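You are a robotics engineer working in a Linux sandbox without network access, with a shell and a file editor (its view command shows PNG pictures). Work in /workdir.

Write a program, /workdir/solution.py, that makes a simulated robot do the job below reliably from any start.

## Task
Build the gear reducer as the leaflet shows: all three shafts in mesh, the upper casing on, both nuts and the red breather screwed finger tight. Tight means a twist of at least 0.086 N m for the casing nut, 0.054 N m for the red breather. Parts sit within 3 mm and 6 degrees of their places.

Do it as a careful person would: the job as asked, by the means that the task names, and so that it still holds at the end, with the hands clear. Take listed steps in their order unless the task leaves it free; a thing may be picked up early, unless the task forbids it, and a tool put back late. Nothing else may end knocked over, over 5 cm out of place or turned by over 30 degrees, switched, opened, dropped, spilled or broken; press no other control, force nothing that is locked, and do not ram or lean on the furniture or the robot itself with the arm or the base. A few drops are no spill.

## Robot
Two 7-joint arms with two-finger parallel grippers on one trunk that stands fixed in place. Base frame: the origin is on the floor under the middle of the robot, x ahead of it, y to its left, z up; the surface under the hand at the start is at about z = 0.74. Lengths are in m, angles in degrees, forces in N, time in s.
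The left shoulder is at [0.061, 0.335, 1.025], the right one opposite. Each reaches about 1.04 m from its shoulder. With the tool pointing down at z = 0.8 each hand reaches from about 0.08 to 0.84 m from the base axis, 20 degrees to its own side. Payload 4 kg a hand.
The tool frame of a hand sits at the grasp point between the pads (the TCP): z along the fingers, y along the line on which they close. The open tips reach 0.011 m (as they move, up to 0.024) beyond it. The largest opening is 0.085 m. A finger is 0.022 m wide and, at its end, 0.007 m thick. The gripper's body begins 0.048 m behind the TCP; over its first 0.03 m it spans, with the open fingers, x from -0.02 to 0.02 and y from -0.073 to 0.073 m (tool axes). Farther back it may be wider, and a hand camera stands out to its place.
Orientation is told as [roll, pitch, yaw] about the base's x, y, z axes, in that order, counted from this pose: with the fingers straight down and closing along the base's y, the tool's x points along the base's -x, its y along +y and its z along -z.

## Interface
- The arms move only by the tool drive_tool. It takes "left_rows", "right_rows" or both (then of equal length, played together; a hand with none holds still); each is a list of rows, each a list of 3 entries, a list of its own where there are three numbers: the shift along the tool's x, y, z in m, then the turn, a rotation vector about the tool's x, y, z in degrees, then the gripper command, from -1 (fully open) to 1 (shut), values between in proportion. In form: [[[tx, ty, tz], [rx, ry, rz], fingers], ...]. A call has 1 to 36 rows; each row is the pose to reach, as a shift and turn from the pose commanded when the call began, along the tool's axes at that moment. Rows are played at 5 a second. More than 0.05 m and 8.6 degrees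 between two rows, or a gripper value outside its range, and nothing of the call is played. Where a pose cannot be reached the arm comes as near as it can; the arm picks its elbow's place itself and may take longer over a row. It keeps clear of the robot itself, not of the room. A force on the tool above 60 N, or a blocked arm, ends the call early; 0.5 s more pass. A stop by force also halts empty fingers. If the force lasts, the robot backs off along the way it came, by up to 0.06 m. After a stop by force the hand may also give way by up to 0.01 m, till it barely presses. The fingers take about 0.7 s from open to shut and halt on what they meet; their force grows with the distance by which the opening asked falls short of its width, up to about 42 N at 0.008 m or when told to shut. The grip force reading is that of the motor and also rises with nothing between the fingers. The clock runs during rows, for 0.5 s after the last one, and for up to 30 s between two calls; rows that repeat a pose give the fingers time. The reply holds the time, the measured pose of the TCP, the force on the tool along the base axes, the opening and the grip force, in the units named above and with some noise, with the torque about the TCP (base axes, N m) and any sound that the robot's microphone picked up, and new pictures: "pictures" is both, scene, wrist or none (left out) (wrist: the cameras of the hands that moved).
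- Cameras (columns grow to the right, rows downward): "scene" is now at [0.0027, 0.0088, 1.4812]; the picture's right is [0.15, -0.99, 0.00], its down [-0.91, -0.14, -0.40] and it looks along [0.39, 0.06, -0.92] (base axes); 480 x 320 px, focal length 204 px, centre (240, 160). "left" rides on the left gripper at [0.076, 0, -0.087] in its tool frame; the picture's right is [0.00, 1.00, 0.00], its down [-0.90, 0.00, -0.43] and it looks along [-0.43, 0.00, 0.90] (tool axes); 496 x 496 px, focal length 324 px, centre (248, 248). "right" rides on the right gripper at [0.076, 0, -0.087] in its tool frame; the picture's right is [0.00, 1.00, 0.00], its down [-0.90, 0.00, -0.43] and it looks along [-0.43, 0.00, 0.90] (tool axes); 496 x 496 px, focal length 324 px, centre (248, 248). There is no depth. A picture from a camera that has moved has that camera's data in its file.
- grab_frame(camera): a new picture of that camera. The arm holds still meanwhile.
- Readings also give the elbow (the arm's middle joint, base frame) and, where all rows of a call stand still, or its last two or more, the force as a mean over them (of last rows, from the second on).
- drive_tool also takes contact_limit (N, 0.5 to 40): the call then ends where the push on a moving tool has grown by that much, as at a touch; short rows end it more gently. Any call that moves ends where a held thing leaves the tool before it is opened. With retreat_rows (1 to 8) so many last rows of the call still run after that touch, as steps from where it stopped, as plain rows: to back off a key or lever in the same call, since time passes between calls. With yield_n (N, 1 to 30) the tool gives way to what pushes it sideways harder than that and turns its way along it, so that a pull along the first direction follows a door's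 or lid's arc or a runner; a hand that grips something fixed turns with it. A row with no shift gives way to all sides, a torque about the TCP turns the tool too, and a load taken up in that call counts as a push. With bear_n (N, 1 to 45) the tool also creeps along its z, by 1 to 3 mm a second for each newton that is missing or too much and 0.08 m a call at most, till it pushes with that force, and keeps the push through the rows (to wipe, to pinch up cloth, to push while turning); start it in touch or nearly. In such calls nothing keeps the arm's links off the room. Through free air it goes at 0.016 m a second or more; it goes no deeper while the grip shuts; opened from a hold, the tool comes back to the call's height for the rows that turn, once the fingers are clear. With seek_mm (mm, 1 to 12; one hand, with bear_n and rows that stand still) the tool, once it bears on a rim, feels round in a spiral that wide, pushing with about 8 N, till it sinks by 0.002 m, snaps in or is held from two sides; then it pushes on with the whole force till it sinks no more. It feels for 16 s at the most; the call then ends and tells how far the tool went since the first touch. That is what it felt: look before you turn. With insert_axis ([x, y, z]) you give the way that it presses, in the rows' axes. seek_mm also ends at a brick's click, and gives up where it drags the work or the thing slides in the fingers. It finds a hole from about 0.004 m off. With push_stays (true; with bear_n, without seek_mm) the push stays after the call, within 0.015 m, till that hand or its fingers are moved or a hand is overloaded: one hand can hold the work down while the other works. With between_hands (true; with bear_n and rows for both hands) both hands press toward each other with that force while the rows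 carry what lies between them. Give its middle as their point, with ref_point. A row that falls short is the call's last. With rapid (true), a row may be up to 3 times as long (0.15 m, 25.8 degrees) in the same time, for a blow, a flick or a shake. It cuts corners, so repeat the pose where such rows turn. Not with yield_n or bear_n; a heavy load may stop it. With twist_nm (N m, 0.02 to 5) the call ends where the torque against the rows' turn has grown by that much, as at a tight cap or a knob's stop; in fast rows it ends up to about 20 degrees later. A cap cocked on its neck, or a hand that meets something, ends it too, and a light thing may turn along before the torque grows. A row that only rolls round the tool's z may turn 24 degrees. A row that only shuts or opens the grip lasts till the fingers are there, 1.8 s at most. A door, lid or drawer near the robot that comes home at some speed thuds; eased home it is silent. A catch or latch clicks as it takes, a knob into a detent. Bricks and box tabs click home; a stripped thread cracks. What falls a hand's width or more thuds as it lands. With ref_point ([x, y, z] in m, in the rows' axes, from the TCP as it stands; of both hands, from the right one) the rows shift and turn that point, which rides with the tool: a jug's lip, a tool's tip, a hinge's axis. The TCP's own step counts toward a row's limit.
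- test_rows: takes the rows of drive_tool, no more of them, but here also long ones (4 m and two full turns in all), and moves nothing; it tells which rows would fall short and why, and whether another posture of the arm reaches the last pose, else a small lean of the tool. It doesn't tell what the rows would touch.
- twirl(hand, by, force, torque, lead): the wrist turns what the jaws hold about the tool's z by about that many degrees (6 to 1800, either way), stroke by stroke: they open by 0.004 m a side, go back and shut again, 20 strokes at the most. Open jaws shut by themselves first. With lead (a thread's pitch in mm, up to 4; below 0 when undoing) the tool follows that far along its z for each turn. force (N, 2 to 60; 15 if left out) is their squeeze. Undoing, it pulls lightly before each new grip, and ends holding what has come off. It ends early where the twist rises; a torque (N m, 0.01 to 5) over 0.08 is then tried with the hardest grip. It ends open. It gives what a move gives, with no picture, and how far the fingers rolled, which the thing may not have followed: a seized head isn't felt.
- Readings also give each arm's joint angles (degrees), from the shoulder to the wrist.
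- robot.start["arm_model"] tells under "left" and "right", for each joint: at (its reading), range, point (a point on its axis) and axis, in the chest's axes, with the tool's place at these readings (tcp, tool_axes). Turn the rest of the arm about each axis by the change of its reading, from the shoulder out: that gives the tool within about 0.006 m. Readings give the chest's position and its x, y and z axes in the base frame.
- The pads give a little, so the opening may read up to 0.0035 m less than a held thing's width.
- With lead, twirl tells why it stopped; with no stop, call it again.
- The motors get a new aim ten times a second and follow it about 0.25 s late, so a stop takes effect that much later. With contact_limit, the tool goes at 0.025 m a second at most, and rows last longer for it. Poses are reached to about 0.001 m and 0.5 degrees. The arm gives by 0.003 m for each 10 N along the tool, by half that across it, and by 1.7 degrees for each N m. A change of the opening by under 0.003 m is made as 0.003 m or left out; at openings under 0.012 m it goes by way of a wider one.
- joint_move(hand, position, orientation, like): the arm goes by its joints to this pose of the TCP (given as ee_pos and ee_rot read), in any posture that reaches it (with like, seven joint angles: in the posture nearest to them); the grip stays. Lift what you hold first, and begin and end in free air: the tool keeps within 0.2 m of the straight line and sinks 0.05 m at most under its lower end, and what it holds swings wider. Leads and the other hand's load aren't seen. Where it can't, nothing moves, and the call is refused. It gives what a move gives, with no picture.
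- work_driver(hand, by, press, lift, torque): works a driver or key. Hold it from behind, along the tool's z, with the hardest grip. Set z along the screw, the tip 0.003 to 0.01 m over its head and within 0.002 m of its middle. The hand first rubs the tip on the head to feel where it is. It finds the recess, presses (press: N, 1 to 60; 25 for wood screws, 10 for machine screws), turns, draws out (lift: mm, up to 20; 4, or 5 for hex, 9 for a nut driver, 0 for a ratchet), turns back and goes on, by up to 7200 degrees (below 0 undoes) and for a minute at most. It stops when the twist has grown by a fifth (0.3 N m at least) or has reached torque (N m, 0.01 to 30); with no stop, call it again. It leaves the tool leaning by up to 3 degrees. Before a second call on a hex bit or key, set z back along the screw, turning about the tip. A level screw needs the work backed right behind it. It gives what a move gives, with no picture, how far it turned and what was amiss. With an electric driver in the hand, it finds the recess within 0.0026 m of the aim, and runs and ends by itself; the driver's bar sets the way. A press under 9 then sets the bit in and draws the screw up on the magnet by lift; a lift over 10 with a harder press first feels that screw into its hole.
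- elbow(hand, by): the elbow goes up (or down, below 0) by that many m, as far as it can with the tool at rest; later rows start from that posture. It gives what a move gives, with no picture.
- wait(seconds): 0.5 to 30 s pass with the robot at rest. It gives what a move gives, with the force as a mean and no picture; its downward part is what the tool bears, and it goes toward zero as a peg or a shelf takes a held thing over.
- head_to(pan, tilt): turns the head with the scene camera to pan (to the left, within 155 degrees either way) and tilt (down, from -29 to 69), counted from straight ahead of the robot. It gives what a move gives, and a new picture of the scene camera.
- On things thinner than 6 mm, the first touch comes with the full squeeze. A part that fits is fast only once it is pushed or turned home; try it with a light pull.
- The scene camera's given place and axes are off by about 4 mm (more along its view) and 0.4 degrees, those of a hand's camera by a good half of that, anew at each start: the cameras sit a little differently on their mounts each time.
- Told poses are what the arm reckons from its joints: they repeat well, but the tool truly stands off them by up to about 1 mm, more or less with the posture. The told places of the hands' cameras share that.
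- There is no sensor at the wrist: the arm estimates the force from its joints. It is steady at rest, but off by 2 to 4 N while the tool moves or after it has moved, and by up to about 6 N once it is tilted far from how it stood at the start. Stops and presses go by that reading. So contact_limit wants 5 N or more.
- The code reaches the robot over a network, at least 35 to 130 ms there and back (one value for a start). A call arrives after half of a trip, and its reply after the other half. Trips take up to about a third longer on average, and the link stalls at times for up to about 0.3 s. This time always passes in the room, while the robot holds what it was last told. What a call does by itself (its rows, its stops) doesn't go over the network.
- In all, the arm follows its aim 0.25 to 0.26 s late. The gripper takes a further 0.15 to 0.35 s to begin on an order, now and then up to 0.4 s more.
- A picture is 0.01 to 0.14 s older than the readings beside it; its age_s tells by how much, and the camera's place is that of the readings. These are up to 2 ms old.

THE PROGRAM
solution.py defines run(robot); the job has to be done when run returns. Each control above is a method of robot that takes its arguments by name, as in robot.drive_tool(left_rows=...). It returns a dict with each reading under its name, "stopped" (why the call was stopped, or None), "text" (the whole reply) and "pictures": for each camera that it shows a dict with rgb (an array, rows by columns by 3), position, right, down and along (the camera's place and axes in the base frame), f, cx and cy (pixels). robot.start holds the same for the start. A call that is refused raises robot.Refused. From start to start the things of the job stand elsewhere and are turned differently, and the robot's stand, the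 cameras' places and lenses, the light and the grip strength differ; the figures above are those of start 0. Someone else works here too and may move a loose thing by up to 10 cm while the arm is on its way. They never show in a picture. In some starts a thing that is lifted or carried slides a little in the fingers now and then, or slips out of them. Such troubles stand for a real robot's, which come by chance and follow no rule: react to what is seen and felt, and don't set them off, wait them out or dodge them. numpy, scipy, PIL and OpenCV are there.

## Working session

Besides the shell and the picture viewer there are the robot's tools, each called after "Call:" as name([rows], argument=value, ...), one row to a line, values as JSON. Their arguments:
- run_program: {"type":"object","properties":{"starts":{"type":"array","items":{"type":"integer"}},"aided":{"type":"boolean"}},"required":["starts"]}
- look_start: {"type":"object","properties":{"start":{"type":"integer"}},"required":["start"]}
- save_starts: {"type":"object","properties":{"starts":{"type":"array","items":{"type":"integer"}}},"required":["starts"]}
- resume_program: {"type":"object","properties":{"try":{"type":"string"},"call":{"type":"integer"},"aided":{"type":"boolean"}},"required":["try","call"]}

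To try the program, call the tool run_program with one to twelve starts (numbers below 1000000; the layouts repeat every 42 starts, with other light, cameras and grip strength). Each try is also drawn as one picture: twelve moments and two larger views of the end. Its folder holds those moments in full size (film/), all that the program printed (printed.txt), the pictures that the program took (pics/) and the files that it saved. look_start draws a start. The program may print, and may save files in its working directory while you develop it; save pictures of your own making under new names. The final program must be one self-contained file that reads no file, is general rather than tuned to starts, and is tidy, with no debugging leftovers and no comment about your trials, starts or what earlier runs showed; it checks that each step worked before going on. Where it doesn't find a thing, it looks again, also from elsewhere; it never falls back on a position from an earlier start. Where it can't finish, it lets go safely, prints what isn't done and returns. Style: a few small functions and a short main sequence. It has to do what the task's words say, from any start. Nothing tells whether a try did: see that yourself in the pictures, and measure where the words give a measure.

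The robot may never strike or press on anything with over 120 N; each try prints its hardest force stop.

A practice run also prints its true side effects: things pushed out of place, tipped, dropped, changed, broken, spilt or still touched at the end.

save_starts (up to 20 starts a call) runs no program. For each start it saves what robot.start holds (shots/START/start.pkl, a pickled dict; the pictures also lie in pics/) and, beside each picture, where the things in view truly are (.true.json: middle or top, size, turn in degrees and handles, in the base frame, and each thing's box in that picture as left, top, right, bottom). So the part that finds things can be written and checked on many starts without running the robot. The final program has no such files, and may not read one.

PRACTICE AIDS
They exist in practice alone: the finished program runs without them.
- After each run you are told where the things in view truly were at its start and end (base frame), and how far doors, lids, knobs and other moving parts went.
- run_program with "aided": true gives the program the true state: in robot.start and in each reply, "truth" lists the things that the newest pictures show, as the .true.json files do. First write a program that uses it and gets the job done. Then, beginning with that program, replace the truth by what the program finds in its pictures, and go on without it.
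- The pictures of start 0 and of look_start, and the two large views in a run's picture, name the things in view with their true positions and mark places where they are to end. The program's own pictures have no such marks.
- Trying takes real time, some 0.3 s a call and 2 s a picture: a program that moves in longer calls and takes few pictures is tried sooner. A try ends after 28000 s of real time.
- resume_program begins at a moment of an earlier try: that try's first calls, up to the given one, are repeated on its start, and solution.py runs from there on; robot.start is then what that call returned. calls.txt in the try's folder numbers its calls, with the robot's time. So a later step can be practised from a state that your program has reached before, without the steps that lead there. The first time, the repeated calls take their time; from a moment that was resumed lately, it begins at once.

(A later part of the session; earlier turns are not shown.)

```bash
cd /workdir && cat src/a_geom.py src/b_shape.py src/c_parts.py src/d_sight.py
```

```text
"""Builds the gear reducer: three shafts, the upper casing, two nuts and the breather."""
import functools
import itertools
from contextlib import suppress
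from dataclasses import dataclass, field

import cv2
import numpy as np
from scipy.linalg import block_diag
from scipy.ndimage import binary_fill_holes, maximum_filter1d, uniform_filter1d
from scipy.sparse.csgraph import dijkstra
from scipy.spatial import ConvexHull, cKDTree
from scipy.spatial.transform import Rotation

MM = 0.001
DEG = np.pi / 180
BENCH = 0.74
X, Y, Z = np.eye(3)
DOWN = np.diag([-1.0, 1.0, -1.0])
norm = np.linalg.norm


# ---------------------------------------------------------------- poses

def unit(v):
    return np.asarray(v, float) / max(norm(v), 1e-12)


def rot(vector):
    return Rotation.from_rotvec(vector).as_matrix()


def rotvec(matrix):
    return Rotation.from_matrix(np.array(matrix)).as_rotvec()


def wrap(angle, period=2 * np.pi):
    return (angle + period / 2) % period - period / 2


def pose(p=(0, 0, 0), R=np.eye(3)):
    T = np.eye(4)
    T[:3, :3], T[:3, 3] = R, p
    return T


def inv(T):
    return pose(-T[:3, :3].T @ T[:3, 3], T[:3, :3].T)


def place(T, points):
    return np.asarray(points, float) @ T[:3, :3].T + T[:3, 3]


def shifted(T, by):
    return pose(T[:3, 3] + by, T[:3, :3])


def turned(T, by, about=None):
    """T turned by a rotation vector in the outer axes, about a point (its own origin if none)."""
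    about = T[:3, 3] if about is None else about
    return pose(about + rot(by) @ (T[:3, 3] - about), rot(by) @ T[:3, :3])


def swing(a, b):
    """The least rotation vector that takes direction a to direction b."""
    cross = np.cross(a, b)
    return unit(cross) * np.arctan2(norm(cross), np.dot(a, b))


def frame(y, z):
    """Axes with this y, and z as near to the given one as it can be."""
    x = unit(np.cross(y, z))
    return np.column_stack([x, unit(y), np.cross(x, unit(y))])


def nudged(T, step):
    return pose(T[:3, 3] + step[:3], rot(step[3:6]) @ T[:3, :3])


def difference(A, B):
    """The step, a shift and a rotation vector, that nudges B to A."""
    return np.r_[A[:3, 3] - B[:3, 3], rotvec(A[:3, :3] @ B[:3, :3].T)]


def levelled(T):
    """T with its z pointing straight up, or down if that is nearer."""
    return turned(T, swing(T[:3, 2], Z * np.sign(T[2, 2])))


def gap(A, B):
    """Distance and angle between two poses."""
    return norm(A[:3, 3] - B[:3, 3]), norm(rotvec(A[:3, :3].T @ B[:3, :3]))


# ---------------------------------------------------------------- shapes

def box(xs, ys, zs):
    return np.array(list(itertools.product(xs, ys, zs)), float)


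def ring(radius, z, x=0.0, y=0.0, sides=32, phase=0.0):
    a = np.arange(sides) * 2 * np.pi / sides + phase
    return np.column_stack([x + radius * np.cos(a), y + radius * np.sin(a), np.full(sides, z)])


def drum(radius, zs, x=0.0, y=0.0, sides=32):
    return np.vstack([ring(radius, z, x, y, sides) for z in zs])


def slab(outline, ys):
    """An outline in x and z, drawn out along y."""
    return np.array([(x, y, z) for x, z in outline for y in ys], float)


class Shape:
    """A thing made of convex solids, each a colour and its corners in mm, and of rims drawn on it.

    A rim is a ring of points on a face with the sign of that face's normal along z.
    """

    def __init__(self, solids, rims=(), step=1.5 * MM):
        self.colours = [colour for colour, _ in solids]
        self.corners = [np.asarray(points) * MM for _, points in solids]
        hulls = [ConvexHull(points) for points in self.corners]
        planes = [np.unique(hull.equations.round(7), axis=0) for hull in hulls]
        self.planes = np.vstack(planes)
        self.first = np.cumsum([0] + [len(p) for p in planes[:-1]])
        self.middles = np.array([points.mean(0) for points in self.corners])
        lines = [(*line, k) for k, hull in enumerate(hulls) for line in self._creases(hull)]
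        lines += [(a * MM, b * MM, side * Z, side * Z, -1)
                  for points, side in rims for a, b in zip(points, np.roll(points, 1, 0))]
        rows = []
        for a, b, n1, n2, k in lines:
            count = max(1, round(norm(b - a) / step))
            rows += [(*(a + (b - a) * (i + 0.5) / count), *unit(b - a), *n1, *n2, k) for i in range(count)]
        rows = np.array(rows)
        inside = self.depths(rows[:, :3]) < 0.05 * MM
        inside[np.arange(len(rows)), rows[:, 12].astype(int)] = False
        rows = rows[~inside.any(1) | (rows[:, 12] < 0)]
        self.points, self.tangents, self.n1, self.n2 = np.split(rows[:, :12], 4, axis=1)
        bend = np.sum(self.n1 * self.n2, 1)
        self.sharp = (bend < np.cos(25 * DEG)) | (rows[:, 12] < 0)
        self.radius, self.low, self.high = norm(self.points, axis=1).max(), self.points.min(0), self.points.max(0)

    @staticmethod
    def _creases(hull):
        for i, neighbours in enumerate(hull.neighbors):
            for k, j in enumerate(neighbours):
                n1, n2 = hull.equations[i, :3], hull.equations[j, :3]
                if j > i and n1 @ n2 < 0.99999:
                    yield *hull.points[np.delete(hull.simplices[i], k)], n1, n2

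    def depths(self, points):
        """How far each point is outside each solid (below 0: inside)."""
        return np.maximum.reduceat(points @ self.planes[:, :3].T + self.planes[:, 3], self.first, axis=1)

    def distances(self, points, reach):
        """How far each point is outside the shape (below 0: inside); points beyond this reach count as that far."""
        result = np.full(len(points), reach)
        near = np.all((points > self.low - reach) & (points < self.high + reach), axis=1)
        if near.any():
            result[near] = np.minimum(self.depths(points[near]).min(1), reach)
        return result

    def near_line(self, eye, points):
        """Whether a line from the eye to any of the points passes through the sphere round this shape."""
        rays = points - eye
        t = np.clip(-rays @ eye / np.sum(rays ** 2, 1), 0, 1)
        return norm(eye + rays * t[:, None], axis=1).min() < self.radius

    def hides(self, eye, points, grown):
        """Which points this shape, grown by that much, hides from the eye."""
        a = (self.planes[:, :3] @ eye + self.planes[:, 3] - grown).astype(np.float32)
        b = (points @ self.planes[:, :3].T + self.planes[:, 3] - grown).astype(np.float32)
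        t = a / np.where(a == b, 1e-12, a - b)
        enter = np.where(a > 0, np.where(b > 0, 2, t), 0)
        leave = np.where((a <= 0) & (b > 0), t, 1)
        return (np.maximum.reduceat(enter, self.first, 1) < np.minimum.reduceat(leave, self.first, 1)).any(1)

    def edges(self, eye):
        """Indices of the edge points that show from the eye."""
        front1 = np.sum((eye - self.points) * self.n1, 1) > 0
        front2 = np.sum((eye - self.points) * self.n2, 1) > 0
        index = np.flatnonzero((front1 != front2) | (self.sharp & front1))
        return index[~self.hides(eye, self.points[index], -0.15 * MM)]



# ---------------------------------------------------------------- the parts (mm)

STUDS = (100, -100)
SEATS = (37, -8, -53)
SPLIT, STUD_TOP, BOSS, VENT_X, VENT_Z = 54, 31, 22, 14, 47.8
BOTH = (-1, 1)


def lower_casing():
    """Origin in the split plane, midway between the studs; x towards the output end."""
    solids = [("steel", box((-134, 134), (-59.8, 59.8), (-53, -43.4))),
              ("green", box((-96, 91.3), (-44, 44), (-52.9, -38.4)))]
    solids += [("green", box(xs, (-19.2, 19.2), (-38.4, 0))) for xs in ((-82, -76.4), (73, 79))]
    seats = sorted(SEATS)
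    walls = [-82, *[x + s * 13.5 for x in seats for s in BOTH], 79]
    lips = [-72, *[x + s * 8 for x in seats for s in BOTH], 56]
    for s in BOTH:
        solids += [("green", box((s * 114.9, -82 if s < 0 else 79), (-14.8, 14.8), (-10.6, 0))),
                   ("steel", drum(4.6, (0, STUD_TOP), s * STUDS[0])),
                   ("green", box((-82, 79), (s * 19.2, s * 28.3), (-38.4, -12)))]
        solids += [("steel", drum(4.2, (-38.4, -35), x, s * 38, 12)) for x in (-85, 82.2)]
        solids += [("steel", drum(radius, zs, x, s * 48.1, sides)) for x in (-123.2, 123.2)
                   for radius, zs, sides in ((8.1, (-43.4, -42.5), 16), (7, (-42.5, -37), 6))]
        for i in range(0, 8, 2):
            a, b = walls[i:i + 2]
            outline = [(a, 0), (b, 0), (min(b + 9, 79), -12), (max(a - 9, -82), -12)]
            solids += [("green", slab(outline, (s * 19.2, s * 28.3))),
                       ("green", box(lips[i:i + 2], (s * 29.8, s * 32.3), (-7, 0.4)))]
    return Shape(solids, step=3 * MM)


def upper_casing():
    """Origin and axes as those of the lower casing, once it is on."""
    hood = [(x + r * np.cos(a), r * np.sin(a) + 1.1 * (0 < a < 3))
            for x, r in ((-55, 24.5), (-8.9, 38.75), (37.7, 38.75)) for a in np.linspace(0, np.pi, 17)]
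    sides = [(-71.4, 0), (-71.4, 13.4), (-66.4, 18.4), (50.2, 18.4), (55.2, 13.4), (55.2, 0)]
    solids = [slab(hood, (-23.75, 23.75)), slab(sides, (-33, 33)), drum(10.4, (30, VENT_Z), VENT_X),
              np.vstack([drum(13.9, (0, 7.5), x) for x in STUDS]), *[drum(11.8, (7.5, BOSS), x) for x in STUDS]]
    holes = [ring(5.7, BOSS, x) for x in STUDS] + [ring(5.7, VENT_Z, VENT_X)]
    return Shape([("green", s) for s in solids], [(hole, 1) for hole in holes], step=2 * MM)


def gear(colour, teeth, side, phase=0.0):
    zs, pitch = (2.1 * side, 15.9 * side), 1.25 * teeth
    flank = ((pitch - 3.6, 2.2 if teeth > 12 else 1.8), (pitch - 0.4, 1.9), (pitch + 2.25, 0.65))
    tooth = np.array([(x, s * y, z) for x, y in flank for s in BOTH for z in zs])
    turns = np.arange(teeth) * 2 * np.pi / teeth + phase
    return [(colour, drum(pitch - 3.15, zs, sides=24))] + [(colour, tooth @ rot(Z * a).T) for a in turns]


def shaft(gears, end=None):
    """Origin midway between the bearings, z along the axis, the long end towards -z."""
    solids = [drum(12.85, (s * 20.4, s * 27.7)) for s in BOTH] + [drum(7, (-20.4, 20.4), sides=24)]
    solids += [drum(4.8, (-27.7, -end), sides=24)] if end else []
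    seals = [(ring(r, s * 27.7), s) for s in BOTH for r in (7, 10.5)]
    return Shape([("steel", s) for s in solids] + gears, seals)


def breather():
    """Origin under the hexagon, z towards the cap, x towards a flat."""
    return Shape([("red", drum(4.45, (-7, 0))), ("red", drum(10.9, (0, 8.8), sides=6)[:, [1, 0, 2]]),
                  ("steel", drum(6, (8.8, 11.85))),
                  ("red", np.vstack([drum(9.85, (11.85, 16)), ring(6.65, 18.85)]))], step=MM)


def nut():
    """Origin in the middle, x towards a flat; made of wedges round the bore."""
    def wedge(middle):
        return [(r * np.cos(a), r * np.sin(a), z) for a in (middle + np.array([-7.5, 0, 7.5])) * DEG
                for r in (5.6, 8.1 / np.cos(wrap(a, 60 * DEG))) for z in (-4.8, 4.8)]

    return Shape([("steel", wedge(middle)) for middle in range(0, 360, 15)], step=MM)


def tip_reach(width):
    """How far the finger tips reach beyond the TCP at an opening, both in m."""
    return np.sqrt(0.0575 ** 2 - (width / 2 - 0.0055) ** 2) - 0.033


@functools.cache
def hand_shape(width, wrist=False):
    """The gripper at an opening in whole mm, with or without the wrist and its camera, in the tool's axes."""
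    y, t = width / 2, tip_reach(width * MM) / MM
    solids = [box((-20, 20), (-38, 38), (-78, -48)), drum(44, (-150, -78), sides=12)]
    if wrist:
        solids += [drum(48, (-350, -150), sides=12), box((40, 80), (-45, 45), (-160, -120)),
                   slab(((40, -120), (40, -100), (88, -80), (95, -120)), (-22, 22))]
    for s in BOTH:
        pad = [(k * x, z) for k in BOTH for x, z in ((11, t - 37.5), (11, t - 3), (8, t))]
        solids += [slab(pad, (s * y, s * (y + 7.5))),
                   box((-7.5, 7.5), (s * (y + 7.5), s * (y + 14)), (t - 40, t - 5))]
        for half, ends in ((19.5, ((y + 7.5, t - 44), (12.7, -77))), (13.5, ((y + 25, t - 51), (y + 7.5, t - 44))),
                           (13.5, ((y + 25, t - 51), (62, -85), (31, -85)))):
            solids += [np.vstack([drum(7, (-half, half), s * a, b, sides=8)[:, [2, 0, 1]] for a, b in ends])]
    return Shape([("black", s) for s in solids], step=4 * MM)


LOWER, UPPER, BREATHER, NUT = lower_casing(), upper_casing(), breather(), nut()
OUTPUT, PINION = shaft(gear("gold", 24, 1), 58), shaft(gear("steel", 12, 1), 55.8)
COUNTER = shaft(gear("steel", 24, 1) + gear("steel", 12, -1, -7.5 * DEG))
BLOCK = Shape([("white", box((-25, 25), (-22, 22), (-11.5, 0)))], [(ring(5.6, 0), 1)])
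REST = Shape([("wood", box((-105, 105), (-34, 34), (0, 4)))]
             + [("wood", box((-105, 105), (s * 19.5, s * 28.5), (4, 36))) for s in BOTH], step=3 * MM)
LEAFLET = Shape([("white", np.vstack([box((-210, 210), (-96.5, 96.5), (0,)), box((-210, 210), (53,), (265,))]))],
                step=6 * MM)

# ---------------------------------------------------------------- fitting shapes to pictures

FREE, LEVEL = (20, 20, 20, 30, 30, 30), (20, 20, 20, 0.05, 0.05, 30)


def ramp(x, nought, one):
    return np.clip((x - nought) / (one - nought), 0, 1)


def camera_pose(picture):
    u, _, vt = np.linalg.svd(np.column_stack([picture["right"], picture["down"], picture["along"]]))
    return pose(picture["position"], u @ vt)


class View:
    """A picture with the pose of its camera, and the things (shape, pose) known to be in the way or on the bench."""

    def __init__(self, picture, told, mount=np.eye(4), blockers=(), known=()):
        self.told, self.mount, self.blockers, self.known = told, mount, list(blockers), list(known)
        self.rgb, self.f = picture["rgb"], picture["f"]
        self.centre = np.array([picture["cx"], picture["cy"]]) - 0.5
        self.size = np.array(self.rgb.shape[1::-1])

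    @property
    def T(self):
        return self.told @ self.mount

    @property
    def eye(self):
        return self.T[:3, 3]

    def pixels(self, points):
        q = place(inv(self.T), points)
        return q[..., :2] / np.maximum(q[..., 2:], MM) * self.f + self.centre

    def on_plane(self, pixels, z):
        rays = np.insert((np.asarray(pixels) - self.centre) / self.f, 2, 1, axis=-1) @ self.T[:3, :3].T
        return self.eye + rays * (z - self.eye[2]) / np.minimum(rays[..., 2:], -0.01)

    def shows(self, points, others=()):
        """Which points lie in the picture with nothing in front of them."""
        uv = self.pixels(points)
        free = np.all((uv > 3) & (uv < self.size - 4), axis=1)
        for shape, T in [*self.blockers, *others]:
            if free.any() and shape.near_line(place(inv(T), self.eye), place(inv(T), points[free])):
                free[free] = ~shape.hides(place(inv(T), self.eye), place(inv(T), points[free]), 0.2 * MM)
        return free

    def covered(self, bodies, colours=None, grown=3):
        """The mask of the pixels that these (shape, pose) cover, or their solids of some colours."""
        mask = np.zeros(self.rgb.shape[:2], np.uint8)
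        for shape, T in bodies:
            for colour, corners in zip(shape.colours, shape.corners):
                points = place(T, corners)
                points = points[(points - self.eye) @ self.T[:3, 2] > 0.01]
                if len(points) > 2 and (colours is None or colour in colours):
                    cv2.fillConvexPoly(mask, cv2.convexHull(self.pixels(points).round().astype(np.int32)), 1)
        return cv2.dilate(mask, np.ones((2 * grown + 1,) * 2, np.uint8)) > 0

    def within(self, zone):
        """The mask of the pixels that look at a zone of the bench, given by two corners."""
        spots = self.on_plane(np.dstack(np.meshgrid(*map(np.arange, self.size))), BENCH)[..., :2]
        return np.all((spots > zone[0]) & (spots < zone[1]), axis=2)

    def colours(self):
        """For each colour, how much each pixel has it (0 to 1), judged against the bench."""
        logs = np.log(cv2.GaussianBlur(self.rgb.astype(np.float32), (0, 0), 1.0) + 8)
        free = ~self.covered(self.blockers + self.known)
        bench = self.within([(0.25, -0.58), (0.69, 0.58)]) & free
        r, g, b = cv2.split(logs - np.median(logs[bench if bench.mean() > 0.05 else free], axis=0))
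        green, warm, light = g - (r + b) / 2, ramp(r - b, 0.3, 0.5), (r + g + b) / 3
        grey = ramp(green, -0.02, -0.055) * (1 - warm)
        glint = ramp(abs(light - cv2.medianBlur(light, 5)) + abs(light - cv2.blur(light, (9, 9))), 0.1, 0.25)
        bright = np.maximum(ramp(light, -0.4, -0.1) * ramp(r - b, -0.02, 0.05), ramp(light, 0.15, 0.3))
        shares = {"green": ramp(green, 0.05, 0.12) * ramp(r - b, 0.3, 0.1), "gold": warm * ramp(green, 0.06, 0.13),
                  "wood": warm * ramp(abs(green), 0.16, 0.08), "red": warm * ramp(green, -0.15, -0.3),
                  "white": grey * bright, "steel": np.maximum(grey, glint * (1 - warm) * ramp(green, 0.08, 0.03))}
        return {colour: share.astype(np.float16) for colour, share in shares.items()}

    def slopes(self):
        """How brightness and hue change along the columns and the rows, in 32nds; raised where it is dark."""
        r, g, b = cv2.split(cv2.GaussianBlur(self.rgb.astype(np.float32), (0, 0), 0.7))
        channels = np.dstack([(r + g + b) / 3, 2 * g - r - b, r - b])
        gain = np.clip(200 / (cv2.GaussianBlur(channels[..., 0], (0, 0), 6) + 30), 1, 3)
        return [(cv2.Scharr(channels, -1, i, 1 - i) * gain[..., None]).astype(np.int16) for i in (1, 0)]

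    def edges_of(self, shape, T, others=()):
        index = shape.edges(place(inv(T), self.eye))
        return index[self.shows(place(T, shape.points[index]), others)]

    def match(self, points, tangents, sigma):
        """For each edge point: the nearest edge's offset, its weight, and how the point's shift changes it."""
        uv = self.pixels(points)
        along = self.pixels(points + tangents * 0.1 * MM) - uv
        n = along[:, ::-1] * (1, -1) / np.maximum(norm(along, axis=1, keepdims=True), 1e-9)
        steps = np.arange(-np.ceil(2.5 * sigma) - 1, np.ceil(2.5 * sigma) + 2)
        grid = (uv[:, None] + steps[:, None] * n[:, None]).astype(np.float32)
        gx, gy = [cv2.remap(g, grid, None, cv2.INTER_LINEAR) / 32 for g in self.slopes]
        across = norm(gx * n[:, 0, None, None] + gy * n[:, 1, None, None], axis=2)
        parallel = (across ** 2 / (np.sum(gx ** 2 + gy ** 2, 2) + 1e-6))[:, 1:-1]
        low, mid, high = across[:, :-2], across[:, 1:-1], across[:, 2:]
        offset = steps[1:-1] + np.clip(0.5 * (low - high) / np.minimum(low - 2 * mid + high, -1e-6), -0.5, 0.5)
        weight = (mid >= low) * (mid > high) * mid ** 2 / (mid ** 2 + 36) * parallel ** 3
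        weight = weight * np.exp(-0.5 * (offset / sigma) ** 2)
        best = np.arange(len(uv)), weight.argmax(1)
        q = place(inv(self.T), points)
        rate = np.column_stack([n, -np.sum(n * q[:, :2], 1) / q[:, 2]]) * self.f / q[:, 2:] @ self.T[:3, :3].T
        return offset[best], weight[best], rate

    def edge_support(self, shape, T, others):
        """How well the picture has the shape's edges, in the direction in which it has them least (0 to 1)."""
        index = self.edges_of(shape, T, others)
        if len(index) <= 10:
            return 0
        _, weight, rate = self.match(place(T, shape.points[index]), shape.tangents[index] @ T[:3, :3].T, 1.2)
        shares = (rate @ self.T[:3, :3] @ ring(1, 0, sides=8).T) ** 4
        return np.min(weight @ shares / shares.sum(0))

    def colour_support(self, shape, T):
        """How well the picture has each of the shape's colours where only that one would show (0 to 1)."""
        masks = {colour: self.covered([(shape, T)], {colour}, 0) for colour in set(shape.colours)}
        masks = {colour: mask & (sum(masks.values()) == 1) for colour, mask in masks.items()}
        return np.mean([self.colours[colour][mask].mean() for colour, mask in masks.items() if mask.sum() > 30] or 0)


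def stiffness(slack, axes=np.eye(3)):
    """The pull that keeps a pose within this slack (three mm, three degrees) along these axes."""
    both = np.kron(np.eye(2), axes)
    return both @ np.diag((np.array(slack) * np.repeat((MM, DEG), 3)) ** -2.0) @ both.T


def refine(shape, T, views, slack=FREE, sigmas=(4, 3, 2, 1.5, 1, 1), others=(), axes=np.eye(3)):
    """The pose near T at which the shape's edges lie on those of the pictures, and how well in each (0 to 1)."""
    start, seen_at, pull = T, None, stiffness(slack, axes)
    for sigma in sigmas:
        if seen_at is None or np.any(np.array(gap(T, seen_at)) > (1.5 * MM, 2 * DEG)):
            seen_at, indices = T, [view.edges_of(shape, T, others) for view in views]
        H, b = pull.copy(), -pull @ difference(T, start)
        scores = np.zeros(len(views))
        for k, (view, index) in enumerate(zip(views, indices)):
            if len(index) > 10:
                points = place(T, shape.points[index])
                offset, weight, rate = view.match(points, shape.tangents[index] @ T[:3, :3].T, sigma)
                J = np.hstack([rate, np.cross(points - T[:3, 3], rate)])
                H += (J.T * weight) @ J / sigma ** 2
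                b += (J.T * weight) @ offset / sigma ** 2
                scores[k] = weight.mean()
        T = nudged(T, np.linalg.solve(H, b))
    return T, scores


def fit_mounts(groups, T):
    """From each camera's views of the lower casing: the score, the casing's pose, and each camera's true seat."""
    seats, T = np.zeros((len(groups), 6)), levelled(pose((*T[:2, 3], BENCH + SPLIT * MM), T[:3, :3]))
    for sigma in (6, 6, 5, 4, 4, 3, 3, 2, 2, 1.5, 1, 1, 1):
        H = block_diag(stiffness((100, 100, 0.001, 0.001, 0.001, 30)), *[stiffness((5, 5, 5, 1, 1, 1))] * len(seats))
        b, weights = np.zeros(len(H)), []
        for k, view in [(k, view) for k, views in enumerate(groups) for view in views]:
            view.mount = nudged(np.eye(4), seats[k])
            index = view.edges_of(LOWER, T)
            if len(index) < 30:
                continue
            points, R = place(T, LOWER.points[index]), view.T[:3, :3]
            offset, weight, rate = view.match(points, LOWER.tangents[index] @ T[:3, :3].T, sigma)
            J = np.zeros((len(index), len(H)))
            J[:, :6] = np.hstack([rate, np.cross(points - T[:3, 3], rate)])
            J[:, 6 * k + 6:6 * k + 12] = -np.hstack([rate @ R, np.cross(points - view.eye, rate) @ R])
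            H += (J.T * weight) @ J / sigma ** 2
            b += (J.T * weight) @ offset / sigma ** 2
            weights.extend(weight)
        step = np.linalg.solve(H, b).reshape(-1, 6)
        T, seats = nudged(T, step[0]), seats + step[1:]
    return np.mean(weights or 0), T, [nudged(np.eye(4), seat) for seat in seats]
```

```bash
cd /workdir && cat src/e_find.py src/f_arm.py
```

```text
# ---------------------------------------------------------------- finding things

SEEN, LIKE = 0.3, 0.2
REACH = np.array([(0.12, -0.7), (0.87, 0.7)])


@dataclass(eq=False)
class Part:
    """A thing on the bench. period: the turn after which it looks the same. rests: the ways in which it may lie."""
    name: str
    shape: Shape
    period: float = 0.0
    rests: tuple = ((0, 0),)
    T: np.ndarray = None
    handled: bool = False
    fitted: bool = False
    misses: list = field(default_factory=list)

    def trust(self, T):
        """Falls each time that a close look near this pose has not shown the part."""
        return 0.6 ** sum(gap(T, U)[0] < 0.03 for U in self.misses)


def ranked(results):
    return sorted(results, key=lambda result: -result[0])


def over_bench(shape, T):
    return place(T, shape.points)[:, 2].min() - BENCH


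def clearance(body, obstacles, floor=BENCH):
    """How far a (shape, pose) keeps from the obstacles and from the floor, up to 25 mm."""
    shape, T = body
    points = place(T, shape.points)
    least = points[:, 2].min() - floor
    for other, U in obstacles:
        least = min(least, other.distances(place(inv(U), points), 0.025).min(),
                    shape.distances(place(inv(T) @ U, other.points), 0.025).min())
    return least


def lying(shape, tilt, lift=0, roll=0):
    """The pose of a shape that lies so many mm over the bench, turned about its y and x by so many degrees."""
    R = rot(Y * tilt * DEG) @ rot(X * roll * DEG)
    return pose(Z * (BENCH + lift * MM - (shape.points @ R[2]).min()), R)


def two_planes(shown, could):
    return (np.dstack([shown * could, could]) * 255).astype(np.uint8)


def evidence(view, colour, known, zone):
    """A picture of two planes: where the colour shows, and where it could."""
    shown = view.colours[colour]
    alike = view.covered(known, {colour, "white", "steel"})
    could = ~view.covered(view.blockers, grown=6) & (~view.covered(known) | ((shown > 0.5) & ~alike))
    return two_planes(shown, could & view.within(zone))


def level_grid(zone, cell):
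    return np.dstack(np.meshgrid(*[np.arange(low, high, cell) for low, high in zone.T]))


def from_above(views, pictures, grid, z, doubt=0.05):
    """For each point of a level grid, the mean of the pictures that could show it."""
    corners = np.array([(0, 0), (100, 0), (0, 100), (100, 100)], np.float32)
    total = 0
    for view, picture in zip(views, pictures):
        pixels = view.centre + corners - 50
        cells = (view.on_plane(pixels, z)[:, :2] - grid[0, 0]) / (grid[1, 1] - grid[0, 0])
        warp = cv2.getPerspectiveTransform(pixels.astype(np.float32), cells.astype(np.float32))
        total += cv2.warpPerspective(picture, warp, grid.shape[1::-1]) / np.float32(255)
    return total[..., 0] / (total[..., 1] + doubt)


def bare_bench(views):
    """A level grid, and the mask of its points that are bare bench."""
    grid = level_grid(REACH, 0.01)
    pictures = [two_planes(1 - np.max(list(view.colours.values()), axis=0), ~view.covered(view.blockers, grown=6))
                for view in views]
    bare = from_above(views, pictures, grid, BENCH) > 0.74
    labels = cv2.connectedComponents(bare.astype(np.uint8), connectivity=4)[1]
    return grid, labels == np.bincount(labels[labels > 0], minlength=1).argmax()


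def stencils(shape, T, heights, cell):
    """For each colour and height a filter: plus within the shape, minus in a band round its outline."""
    steps = np.arange(-int(shape.radius / cell) - 4, int(shape.radius / cell) + 5) * cell
    points = np.stack(np.meshgrid(heights, steps, steps, indexing="ij")[::-1], axis=-1)
    depths = np.array([shape.depths(place(inv(T), row)) for row in points.reshape(-1, len(steps), 3)])
    inside = depths.min(2).reshape(points.shape[:3]) < cell / 4
    colours = np.array(shape.colours)[depths.argmin(2)].reshape(inside.shape)
    away = cv2.distanceTransform((~binary_fill_holes(inside.any(0))).astype(np.uint8), cv2.DIST_L2, 3)
    band = (away > 1) & (away < 4)
    shares = {colour: (inside & (colours == colour)) / inside.sum() for colour in set(shape.colours)}
    return {(colour, z): (plus - band / band.sum() * plus.sum()).astype(np.float32)
            for colour, layers in shares.items() for z, plus in zip(heights, layers) if plus.any()}


def guesses(part, views, known, zone):
    """(promise, pose) for the ways of resting in a zone of the bench in which the part best fills its colours."""
    shape, found = part.shape, []
    cell = np.clip(shape.radius / 16, 1.5 * MM, 8 * MM)
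    grid = level_grid(zone, cell)
    pictures = {colour: [evidence(view, colour, known, zone) for view in views] for colour in set(shape.colours)}
    for rest in [lying(shape, *rest) for rest in part.rests]:
        zs = place(rest, shape.points)[:, 2]
        heights = zs.min() + min(np.ptp(zs), 0.08) * np.array([0.1, 0.3, 0.5, 0.7, 0.9])
        layers = {(colour, z): from_above(views, pictures[colour], grid, z) ** 3
                  for colour in pictures for z in heights}
        on_end = part.period and abs(rest[2, 2]) >= 0.99
        turns = [0] if on_end else np.arange(0, 360, 10 if shape.radius > 0.1 else 15)
        for T in [turned(rest, Z * turn * DEG) for turn in turns]:
            fill = sum(cv2.filter2D(layers[key], -1, stencil, borderType=cv2.BORDER_CONSTANT)
                       for key, stencil in stencils(shape, T, heights, cell).items())
            peaks = (fill > 0.12) & (fill == cv2.dilate(fill, np.ones((9, 9))))
            found += [(value, shifted(T, (*spot, 0))) for value, spot in zip(fill[peaks], grid[peaks])]
    places = []
    for fill, T in ranked(found)[:1000]:
        here = next((here for here in places if gap(T, here[0][1])[0] < shape.radius), None)
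        if here is None:
            places.append([(fill, T)])
        elif all(gap(T, U)[1] > 25 * DEG if len(here) < 6 else abs(T - U)[2, 2] > 0.1 for _, U in here):
            here.append((fill, T))
    return [(fill ** 1.5, T) for here in places[:5] for fill, T in here if fill > 0.5 * places[0][0][0]]


def strange_edges(view, known):
    """For eight level directions, a picture of two planes: edges that run that way, and where none is expected."""
    expected = np.zeros(view.rgb.shape[:2], np.uint8)
    for shape, T in known:
        others = [thing for thing in known if thing[1] is not T]
        columns, rows = view.pixels(place(T, shape.points[view.edges_of(shape, T, others)])).round().astype(int).T
        expected[rows, columns] = 1
    could = ~view.covered(view.blockers, grown=6)
    strange = cv2.dilate(expected, np.ones((5, 5))) == 0
    gx, gy = [g / np.float32(32) for g in view.slopes]
    for turn in np.arange(8) * np.pi / 8:
        along = unit((rot(Z * turn) @ X @ view.T[:3, :2]).astype(np.float32))
        across = np.sum((gx * along[1] - gy * along[0]) ** 2, 2)
        clear = across / (across + 36) * (across / (np.sum(gx ** 2 + gy ** 2, 2) + 1e-6)) ** 3
        yield two_planes(cv2.dilate(clear * (0.3 + 0.7 * strange), np.ones((5, 5))), could)


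def tumbled_guesses(part, views, known, middle):
    """The poses, any way up, at which the part's edges best meet strange edges in the space round the casing."""
    shape = part.shape
    cell, reach = np.clip(shape.radius / 22, 2 * MM, 5 * MM), np.array([0.06, 0.134]) + 1.6 * shape.radius
    grid, heights = level_grid(middle[:2] + np.outer(BOTH, reach), cell), np.arange(BENCH, BENCH + 0.14, cell)
    views = sorted(views, key=lambda view: norm(view.eye - middle))[:8]
    pictures = zip(*[strange_edges(view, known) for view in views])
    space = np.array([[from_above(views, planes, grid, z, 1) for z in heights] for planes in pictures])
    for k, z in enumerate(heights):
        points = np.insert(grid, 2, z, axis=2).reshape(-1, 3)
        for other, T in known:
            space[:, k, other.distances(place(inv(T), points), cell).reshape(grid.shape[:2]) < -cell / 2] = -0.5
    corner, found = np.r_[grid[0, 0], BENCH], []
    rolls = [0] if part.period else (0, 20, -20, 45, -45, 90, -90, 180)
    for tilt, roll in itertools.product(range(0, 181, 12) if part.period else (0, 12, -12, 24, -24), rolls):
        R = rot(Y * tilt * DEG) @ rot(X * roll * DEG)
        index = shape.edges(R.T @ Z)
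        index = index[abs(shape.tangents[index] @ R[2]) < 0.7]
        index = index[::len(index) // 60 + 1]
        for R in [rot(Z * turn * DEG) @ R for turn in range(0, 360, 10 if shape.radius > 0.02 else 20)]:
            points, tangents = shape.points[index] @ R.T, shape.tangents[index] @ R.T
            low = np.r_[points.min(0)[:2], (shape.points @ R[2]).min()]
            cells = ((points - low) / cell).round().astype(int)
            ways = (np.arctan2(tangents[:, 1], tangents[:, 0]) / (np.pi / 8)).round().astype(int) % 8
            nx, ny, nz = space.shape[:0:-1] - cells.max(0)
            if nz > 0:
                total = np.zeros((nz, ny, nx), np.float32)
                for way, (i, j, k) in zip(ways, cells):
                    total += space[way, k:k + nz, j:j + ny, i:i + nx]
                best = np.unravel_index(total.argmax(), total.shape)
                found.append((total[best] / len(index), pose(corner + np.multiply(best[::-1], cell) - low, R)))
    chosen = []
    for _, T in ranked(found):
        if len(chosen) < 20 and not any(gap(T, U)[0] < 3 * cell and gap(T, U)[1] < 25 * DEG for U in chosen):
            chosen.append(T)
    return [(1, T) for T in chosen]


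def lock_on(part, T, views, slack=FREE, **options):
    """refine, tried from several turns of the part about its axis."""
    spins = np.arange(0, part.period, 5 * DEG if part.period < 1 else 20 * DEG) if part.period else [0]
    tries = [refine(part.shape, T @ pose(R=rot(Z * spin)), views, slack, **options) for spin in spins]
    return max(tries, key=lambda result: result[1].mean())


def clearest(views, shape, T, known):
    """The three views, at most, that show the shape best."""
    points = place(T, shape.points[::max(1, len(shape.points) // 60)])
    shares = np.array([view.shows(points, known).mean() for view in views])
    order = np.argsort([norm(view.eye - T[:3, 3]) for view in views] / np.maximum(shares, 0.01) ** 2)
    return [views[k] for k in order[:3] if shares[k] > max(0.6 * shares.max(), 0.25)]


def likeness(shape, T, views, known):
    """How well the shape at this pose accounts for the edges and the colours that the views show (0 to 1)."""
    near = clearest(views, shape, T, known)
    solid = [(other, U) for other, U in known if not {shape, other} & {UPPER, REST, BLOCK}]
    if not near or clearance((shape, T), solid) < -3 * MM - 0.05 * shape.radius:
        return 0
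    total = sum(view.edge_support(shape, T, known) * view.colour_support(shape, T) ** 0.5 for view in near)
    return total / max(len(near), 1.6)


def best_of(part, guessed, views, known, slack=FREE):
    """Of these (promise, pose), fitted to the views, the pose that is the most like the part, after its score."""
    tries, results = [], [(0, 0, None)]
    for promise, T in guessed:
        near = clearest(views, part.shape, T, known)
        if near:
            T = refine(part.shape, T, near, slack, (8, 6, 4, 3, 2), known)[0]
            tries.append((promise * part.trust(T) * likeness(part.shape, T, views, known), promise, T, near))
    for _, promise, T, near in ranked(tries)[:4]:
        T = lock_on(part, T, near, slack, others=known)[0]
        score = likeness(part.shape, T, views, known)
        score *= (score > LIKE) * part.trust(T)
        results.append((promise * score, score, T))
    return ranked(results)[0][1:]


def find(part, views, known, casing=None):
    """The pose of a part that lies somewhere on the bench, or anyhow round the casing if that is given; or None."""
    slack = LEVEL if len(part.rests) == 1 else (20, 20, 6, 30, 30, 30)
    grid, bare = bare_bench(views)
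    zone = np.percentile(grid[bare], (1, 99), axis=0)
    results = [best_of(part, guesses(part, views, known, zone), views, known, slack)]
    if casing is not None:
        results.append(best_of(part, tumbled_guesses(part, views, known, casing[:3, 3]), views, known))
    note('likeness', part.name, [round(float(r[0]), 2) for r in results])
    return ranked(results)[0][1]


def bare_spots(views):
    """Points of the bench with nothing near them."""
    grid, bare = bare_bench(views)
    roomy = cv2.blur(bare.astype(np.float32), (11, 11), borderType=cv2.BORDER_CONSTANT) > 0.9
    return np.insert(grid[::3, ::3][roomy[::3, ::3]], 2, BENCH, axis=1)


def find_leaflet(view):
    """The pose of the leaflet's stand whose outline holds the most white, or None."""
    worth = binary_fill_holes(view.colours["white"] > 0.4) - 0.4

    def value(x, y, yaw):
        T = pose((x, y, BENCH), rot(Z * yaw * DEG))
        return worth[view.covered([(LEAFLET, T)], grown=0)].sum(), T

    best, steps = (0.85, 0, -90), np.array([0.04, 0.08, 8])
    for reach in (6, 2, 2, 2):
        best = max((best + steps * k for k in itertools.product(range(-reach, reach + 1), repeat=3)),
                   key=lambda spot: value(*spot)[0])
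        steps /= 2.5
    total, T = value(*best)
    return T if total > 300 else None

# ---------------------------------------------------------------- the arms

OPEN = 0.085
POSTURE = np.radians([0, 45, 0, 85, 0, 80, 0])


class Failed(Exception):
    """A step did not work."""


def lean_and_yaw(R):
    lean = swing(-Z, R[:, 2])
    upright = rot(-lean) @ R @ DOWN
    return lean, np.arctan2(upright[1, 0], upright[0, 0])


def downward(yaw):
    return rot(Z * yaw) @ DOWN


def backed(T, by):
    """A tool pose drawn back along the fingers."""
    return shifted(T, -T[:3, 2] * by)


class Arm:
    """One arm: its last readings, its kinematics and its moves."""

    def __init__(self, robot, side):
        self.robot, self.side, self.sign = robot, side, 1 if side == "left" else -1
        self.read(robot.start)
        model, chest = robot.start["arm_model"][side], np.array(robot.start["chest position"])
        self.zero, self.limits = np.radians(model["at"]), np.radians(model["range"])
        self.axes, self.pivots = np.array([unit(a) for a in model["axis"]]), model["point"] + chest
        self.rest = pose(model["tcp"] + chest, self.T[:3, :3])
        self.lens = inv(self.T) @ camera_pose(robot.start["pictures"][side])
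        self.mount, self.opening, self.load = np.eye(4), OPEN, None

    def read(self, reply):
        angles = Rotation.from_euler("xyz", reply[self.side + "_ee_rot"], degrees=True)
        self.T = self.aim = pose(reply[self.side + "_ee_pos"], angles.as_matrix() @ DOWN)
        self.joints, self.width = np.radians(reply[self.side + "_joint angles"]), reply[self.side + "_width"]
        self.force, self.reply = np.array(reply[self.side + "_wrist_force"]), reply

    def forward(self, joints):
        """The tool's places, axes and Jacobians for rows of joint angles."""
        R, t = np.tile(np.eye(3), (len(joints), 1, 1)), np.zeros((len(joints), 3))
        axes, pivots = [], []
        for axis, pivot, angles in zip(self.axes, self.pivots, (joints - self.zero).T):
            axes.append(R @ axis)
            pivots.append(R @ pivot + t)
            R = R @ rot(np.outer(angles, axis))
            t = pivots[-1] - R @ pivot
        p, axes = R @ self.rest[:3, 3] + t, np.array(axes)
        J = np.concatenate([np.cross(axes, p - np.array(pivots)), 0.3 * axes], axis=2)
        return p, R @ self.rest[:3, :3], J.transpose(1, 2, 0)

    def solve(self, poses):
        """Joint angles for tool poses, and the angle left to the nearest limit (below 0: out of reach)."""
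        poses = np.array(poses)
        joints = np.tile(POSTURE, (len(poses), 1))
        for k in range(40):
            p, R, J = self.forward(joints)
            error = np.hstack([poses[:, :3, 3] - p, 0.3 * rotvec(poses[:, :3, :3] @ R.transpose(0, 2, 1))])
            ease = np.array([1, 1, 1, 1, 1, 1, 0.01]) * 0.02 * 0.8 ** k + 1e-5
            b = np.einsum("nij,ni->nj", J, error) + ease * (POSTURE - joints)
            step = np.linalg.solve(J.transpose(0, 2, 1) @ J + np.diag(ease + 3e-4), b[..., None])[..., 0]
            joints += step / np.maximum(1, abs(step).max(1, keepdims=True) / 0.4)
            joints[:, 3], joints[:, 6] = np.maximum(joints[:, 3], 0.1), wrap(joints[:, 6])
        spare = np.minimum(joints - self.limits[:, 0], self.limits[:, 1] - joints)
        spare[:, 3] = np.minimum(spare[:, 3], joints[:, 3] - 15 * DEG)
        return joints, np.minimum(spare.min(1), abs(joints[:, 5]) - 12 * DEG) - (norm(error, axis=1) > 2 * MM)

    def path(self, A, B, step=0.035, turn=8 * DEG):
        """Poses from A to B that keep off the shoulder and turn the way round that the last joint allows."""
        (lean, yaw), (lean_b, yaw_b) = lean_and_yaw(A[:3, :3]), lean_and_yaw(B[:3, :3])
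        spin, line = wrap(yaw_b - yaw), np.linspace(A[:3, 3], B[:3, 3], 50)
        if abs(spin) > 10 * DEG or gap(A, B)[0] > 0.1:
            first, last = self.solve([A, B])[0][:, 6]
            wanted = self.sign * ((self.joints[6] if norm((A - self.T)[:2]) < 0.05 else first) - last)
            spin, out = wanted + wrap(spin - wanted), line[:, :2] - self.pivots[0, :2]
            away = norm(out, axis=1)
            line[:, :2] += out * np.maximum(min(0.36, away[0], away[-1]) / away - 1, 0)[:, None]
        run = np.r_[0, np.cumsum(norm(np.diff(line, axis=0), axis=1))]
        count = int(max(run[-1] / step, (abs(spin) + norm(lean_b - lean)) / turn)) + 1
        return [pose([np.interp(k * run[-1], run, values) for values in line.T],
                     rot(lean + (lean_b - lean) * k) @ downward(yaw + spin * k))
                for k in np.arange(1, count + 1) / count]

    def route(self, targets, **speed):
        poses = [self.aim]
        for target in targets:
            poses += self.path(poses[-1], target, **speed)
        return poses

    def rows(self, poses):
        """The rows for these poses, with turns that run on beyond half a turn."""
        fingers, turn, rows = float(np.clip(1 - 2 * self.opening / OPEN, -1, 1)), np.zeros(3), []
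        for T in inv(self.aim) @ poses:
            short = rotvec(T[:3, :3]) / DEG
            turn = min((short + unit(short) * more for more in (0, -360, 360)), key=lambda one: norm(one - turn))
            rows.append([T[:3, 3].tolist(), turn.tolist(), fingers])
        return {self.side + "_rows": rows}

    def reaches(self, targets):
        """Asks the robot whether the arm would get through the targets."""
        poses = self.route(targets, step=0.12, turn=40 * DEG)
        rows = self.rows(poses[::-len(poses) // 36][::-1])
        try:
            return "every row is in reach" in self.robot.test_rows(**rows)["text"]
        except self.robot.Refused:
            return False

    def drive(self, poses, **options):
        """Plays the poses; says whether the last was reached."""
        while poses:
            count = len(list(itertools.takewhile(lambda T: gap(self.aim, T)[1] < 160 * DEG, poses[:36])))
            self.read(self.robot.drive_tool(**self.rows(poses[:count]), **options))
            last, poses = poses[count - 1], poses[count:]
            if self.reply["stopped"] or np.any(np.array(gap(self.T, last)) > (5 * MM, 3 * DEG)):
                return False
            if "bear_n" not in options:
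                self.aim = nudged(last, 0.25 * difference(self.T, last))
        return True

    def go(self, *targets, **speed):
        """Moves through the targets; where the arm falls short it raises its elbow and goes on."""
        poses = self.route(targets, **speed)
        for _ in range(3):
            if self.drive(poses[1:] + poses[-1:]):
                return
            if self.reply["stopped"]:
                break
            nearest = np.argmin([np.dot(gap(self.T, T), (1, 0.2)) for T in poses])
            self.raise_elbow()
            poses = [self.aim, *self.path(self.aim, poses[nearest], **speed), *poses[nearest + 1:]]
        raise Failed(f"the {self.side} arm: " + (self.reply["stopped"] or "it fell short").split(";")[0])

    def raise_elbow(self):
        """Brings the arm back to the posture that solve() reckons with, if it has strayed from it."""
        if abs(self.joints[2]) > 30 * DEG:
            self.read(self.robot.elbow(hand=self.side, by=0.2))

    def feel(self, target, limit=10, step=3 * MM):
        """Moves gently to the target, or to a touch that is felt twice; gives the distance that is left."""
        left = gap(self.T, target)[0]
        for _ in range(4):
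            arrived = self.drive(self.path(self.aim, target, step, 3 * DEG), contact_limit=limit)
            before, left = left, gap(self.T, target)[0]
            if arrived or left < 2.5 * MM or before - left < MM:
                break
        return left

    def fingers(self, opening):
        self.opening = opening
        self.drive([self.aim] * 3)

    def picture(self, known=()):
        self.drive([self.aim], pictures="wrist")
        hand = hand_shape(round(self.width / MM)), self.T
        return View(self.reply["pictures"][self.side], self.T @ self.lens, self.mount, [hand], known)

    def facing(self, point, R, distance):
        """The tool pose with these axes from which the camera has the point in the middle of its picture."""
        return pose(point - R @ (self.lens[:3, 3] + self.lens[:3, 2] * distance), R)
```

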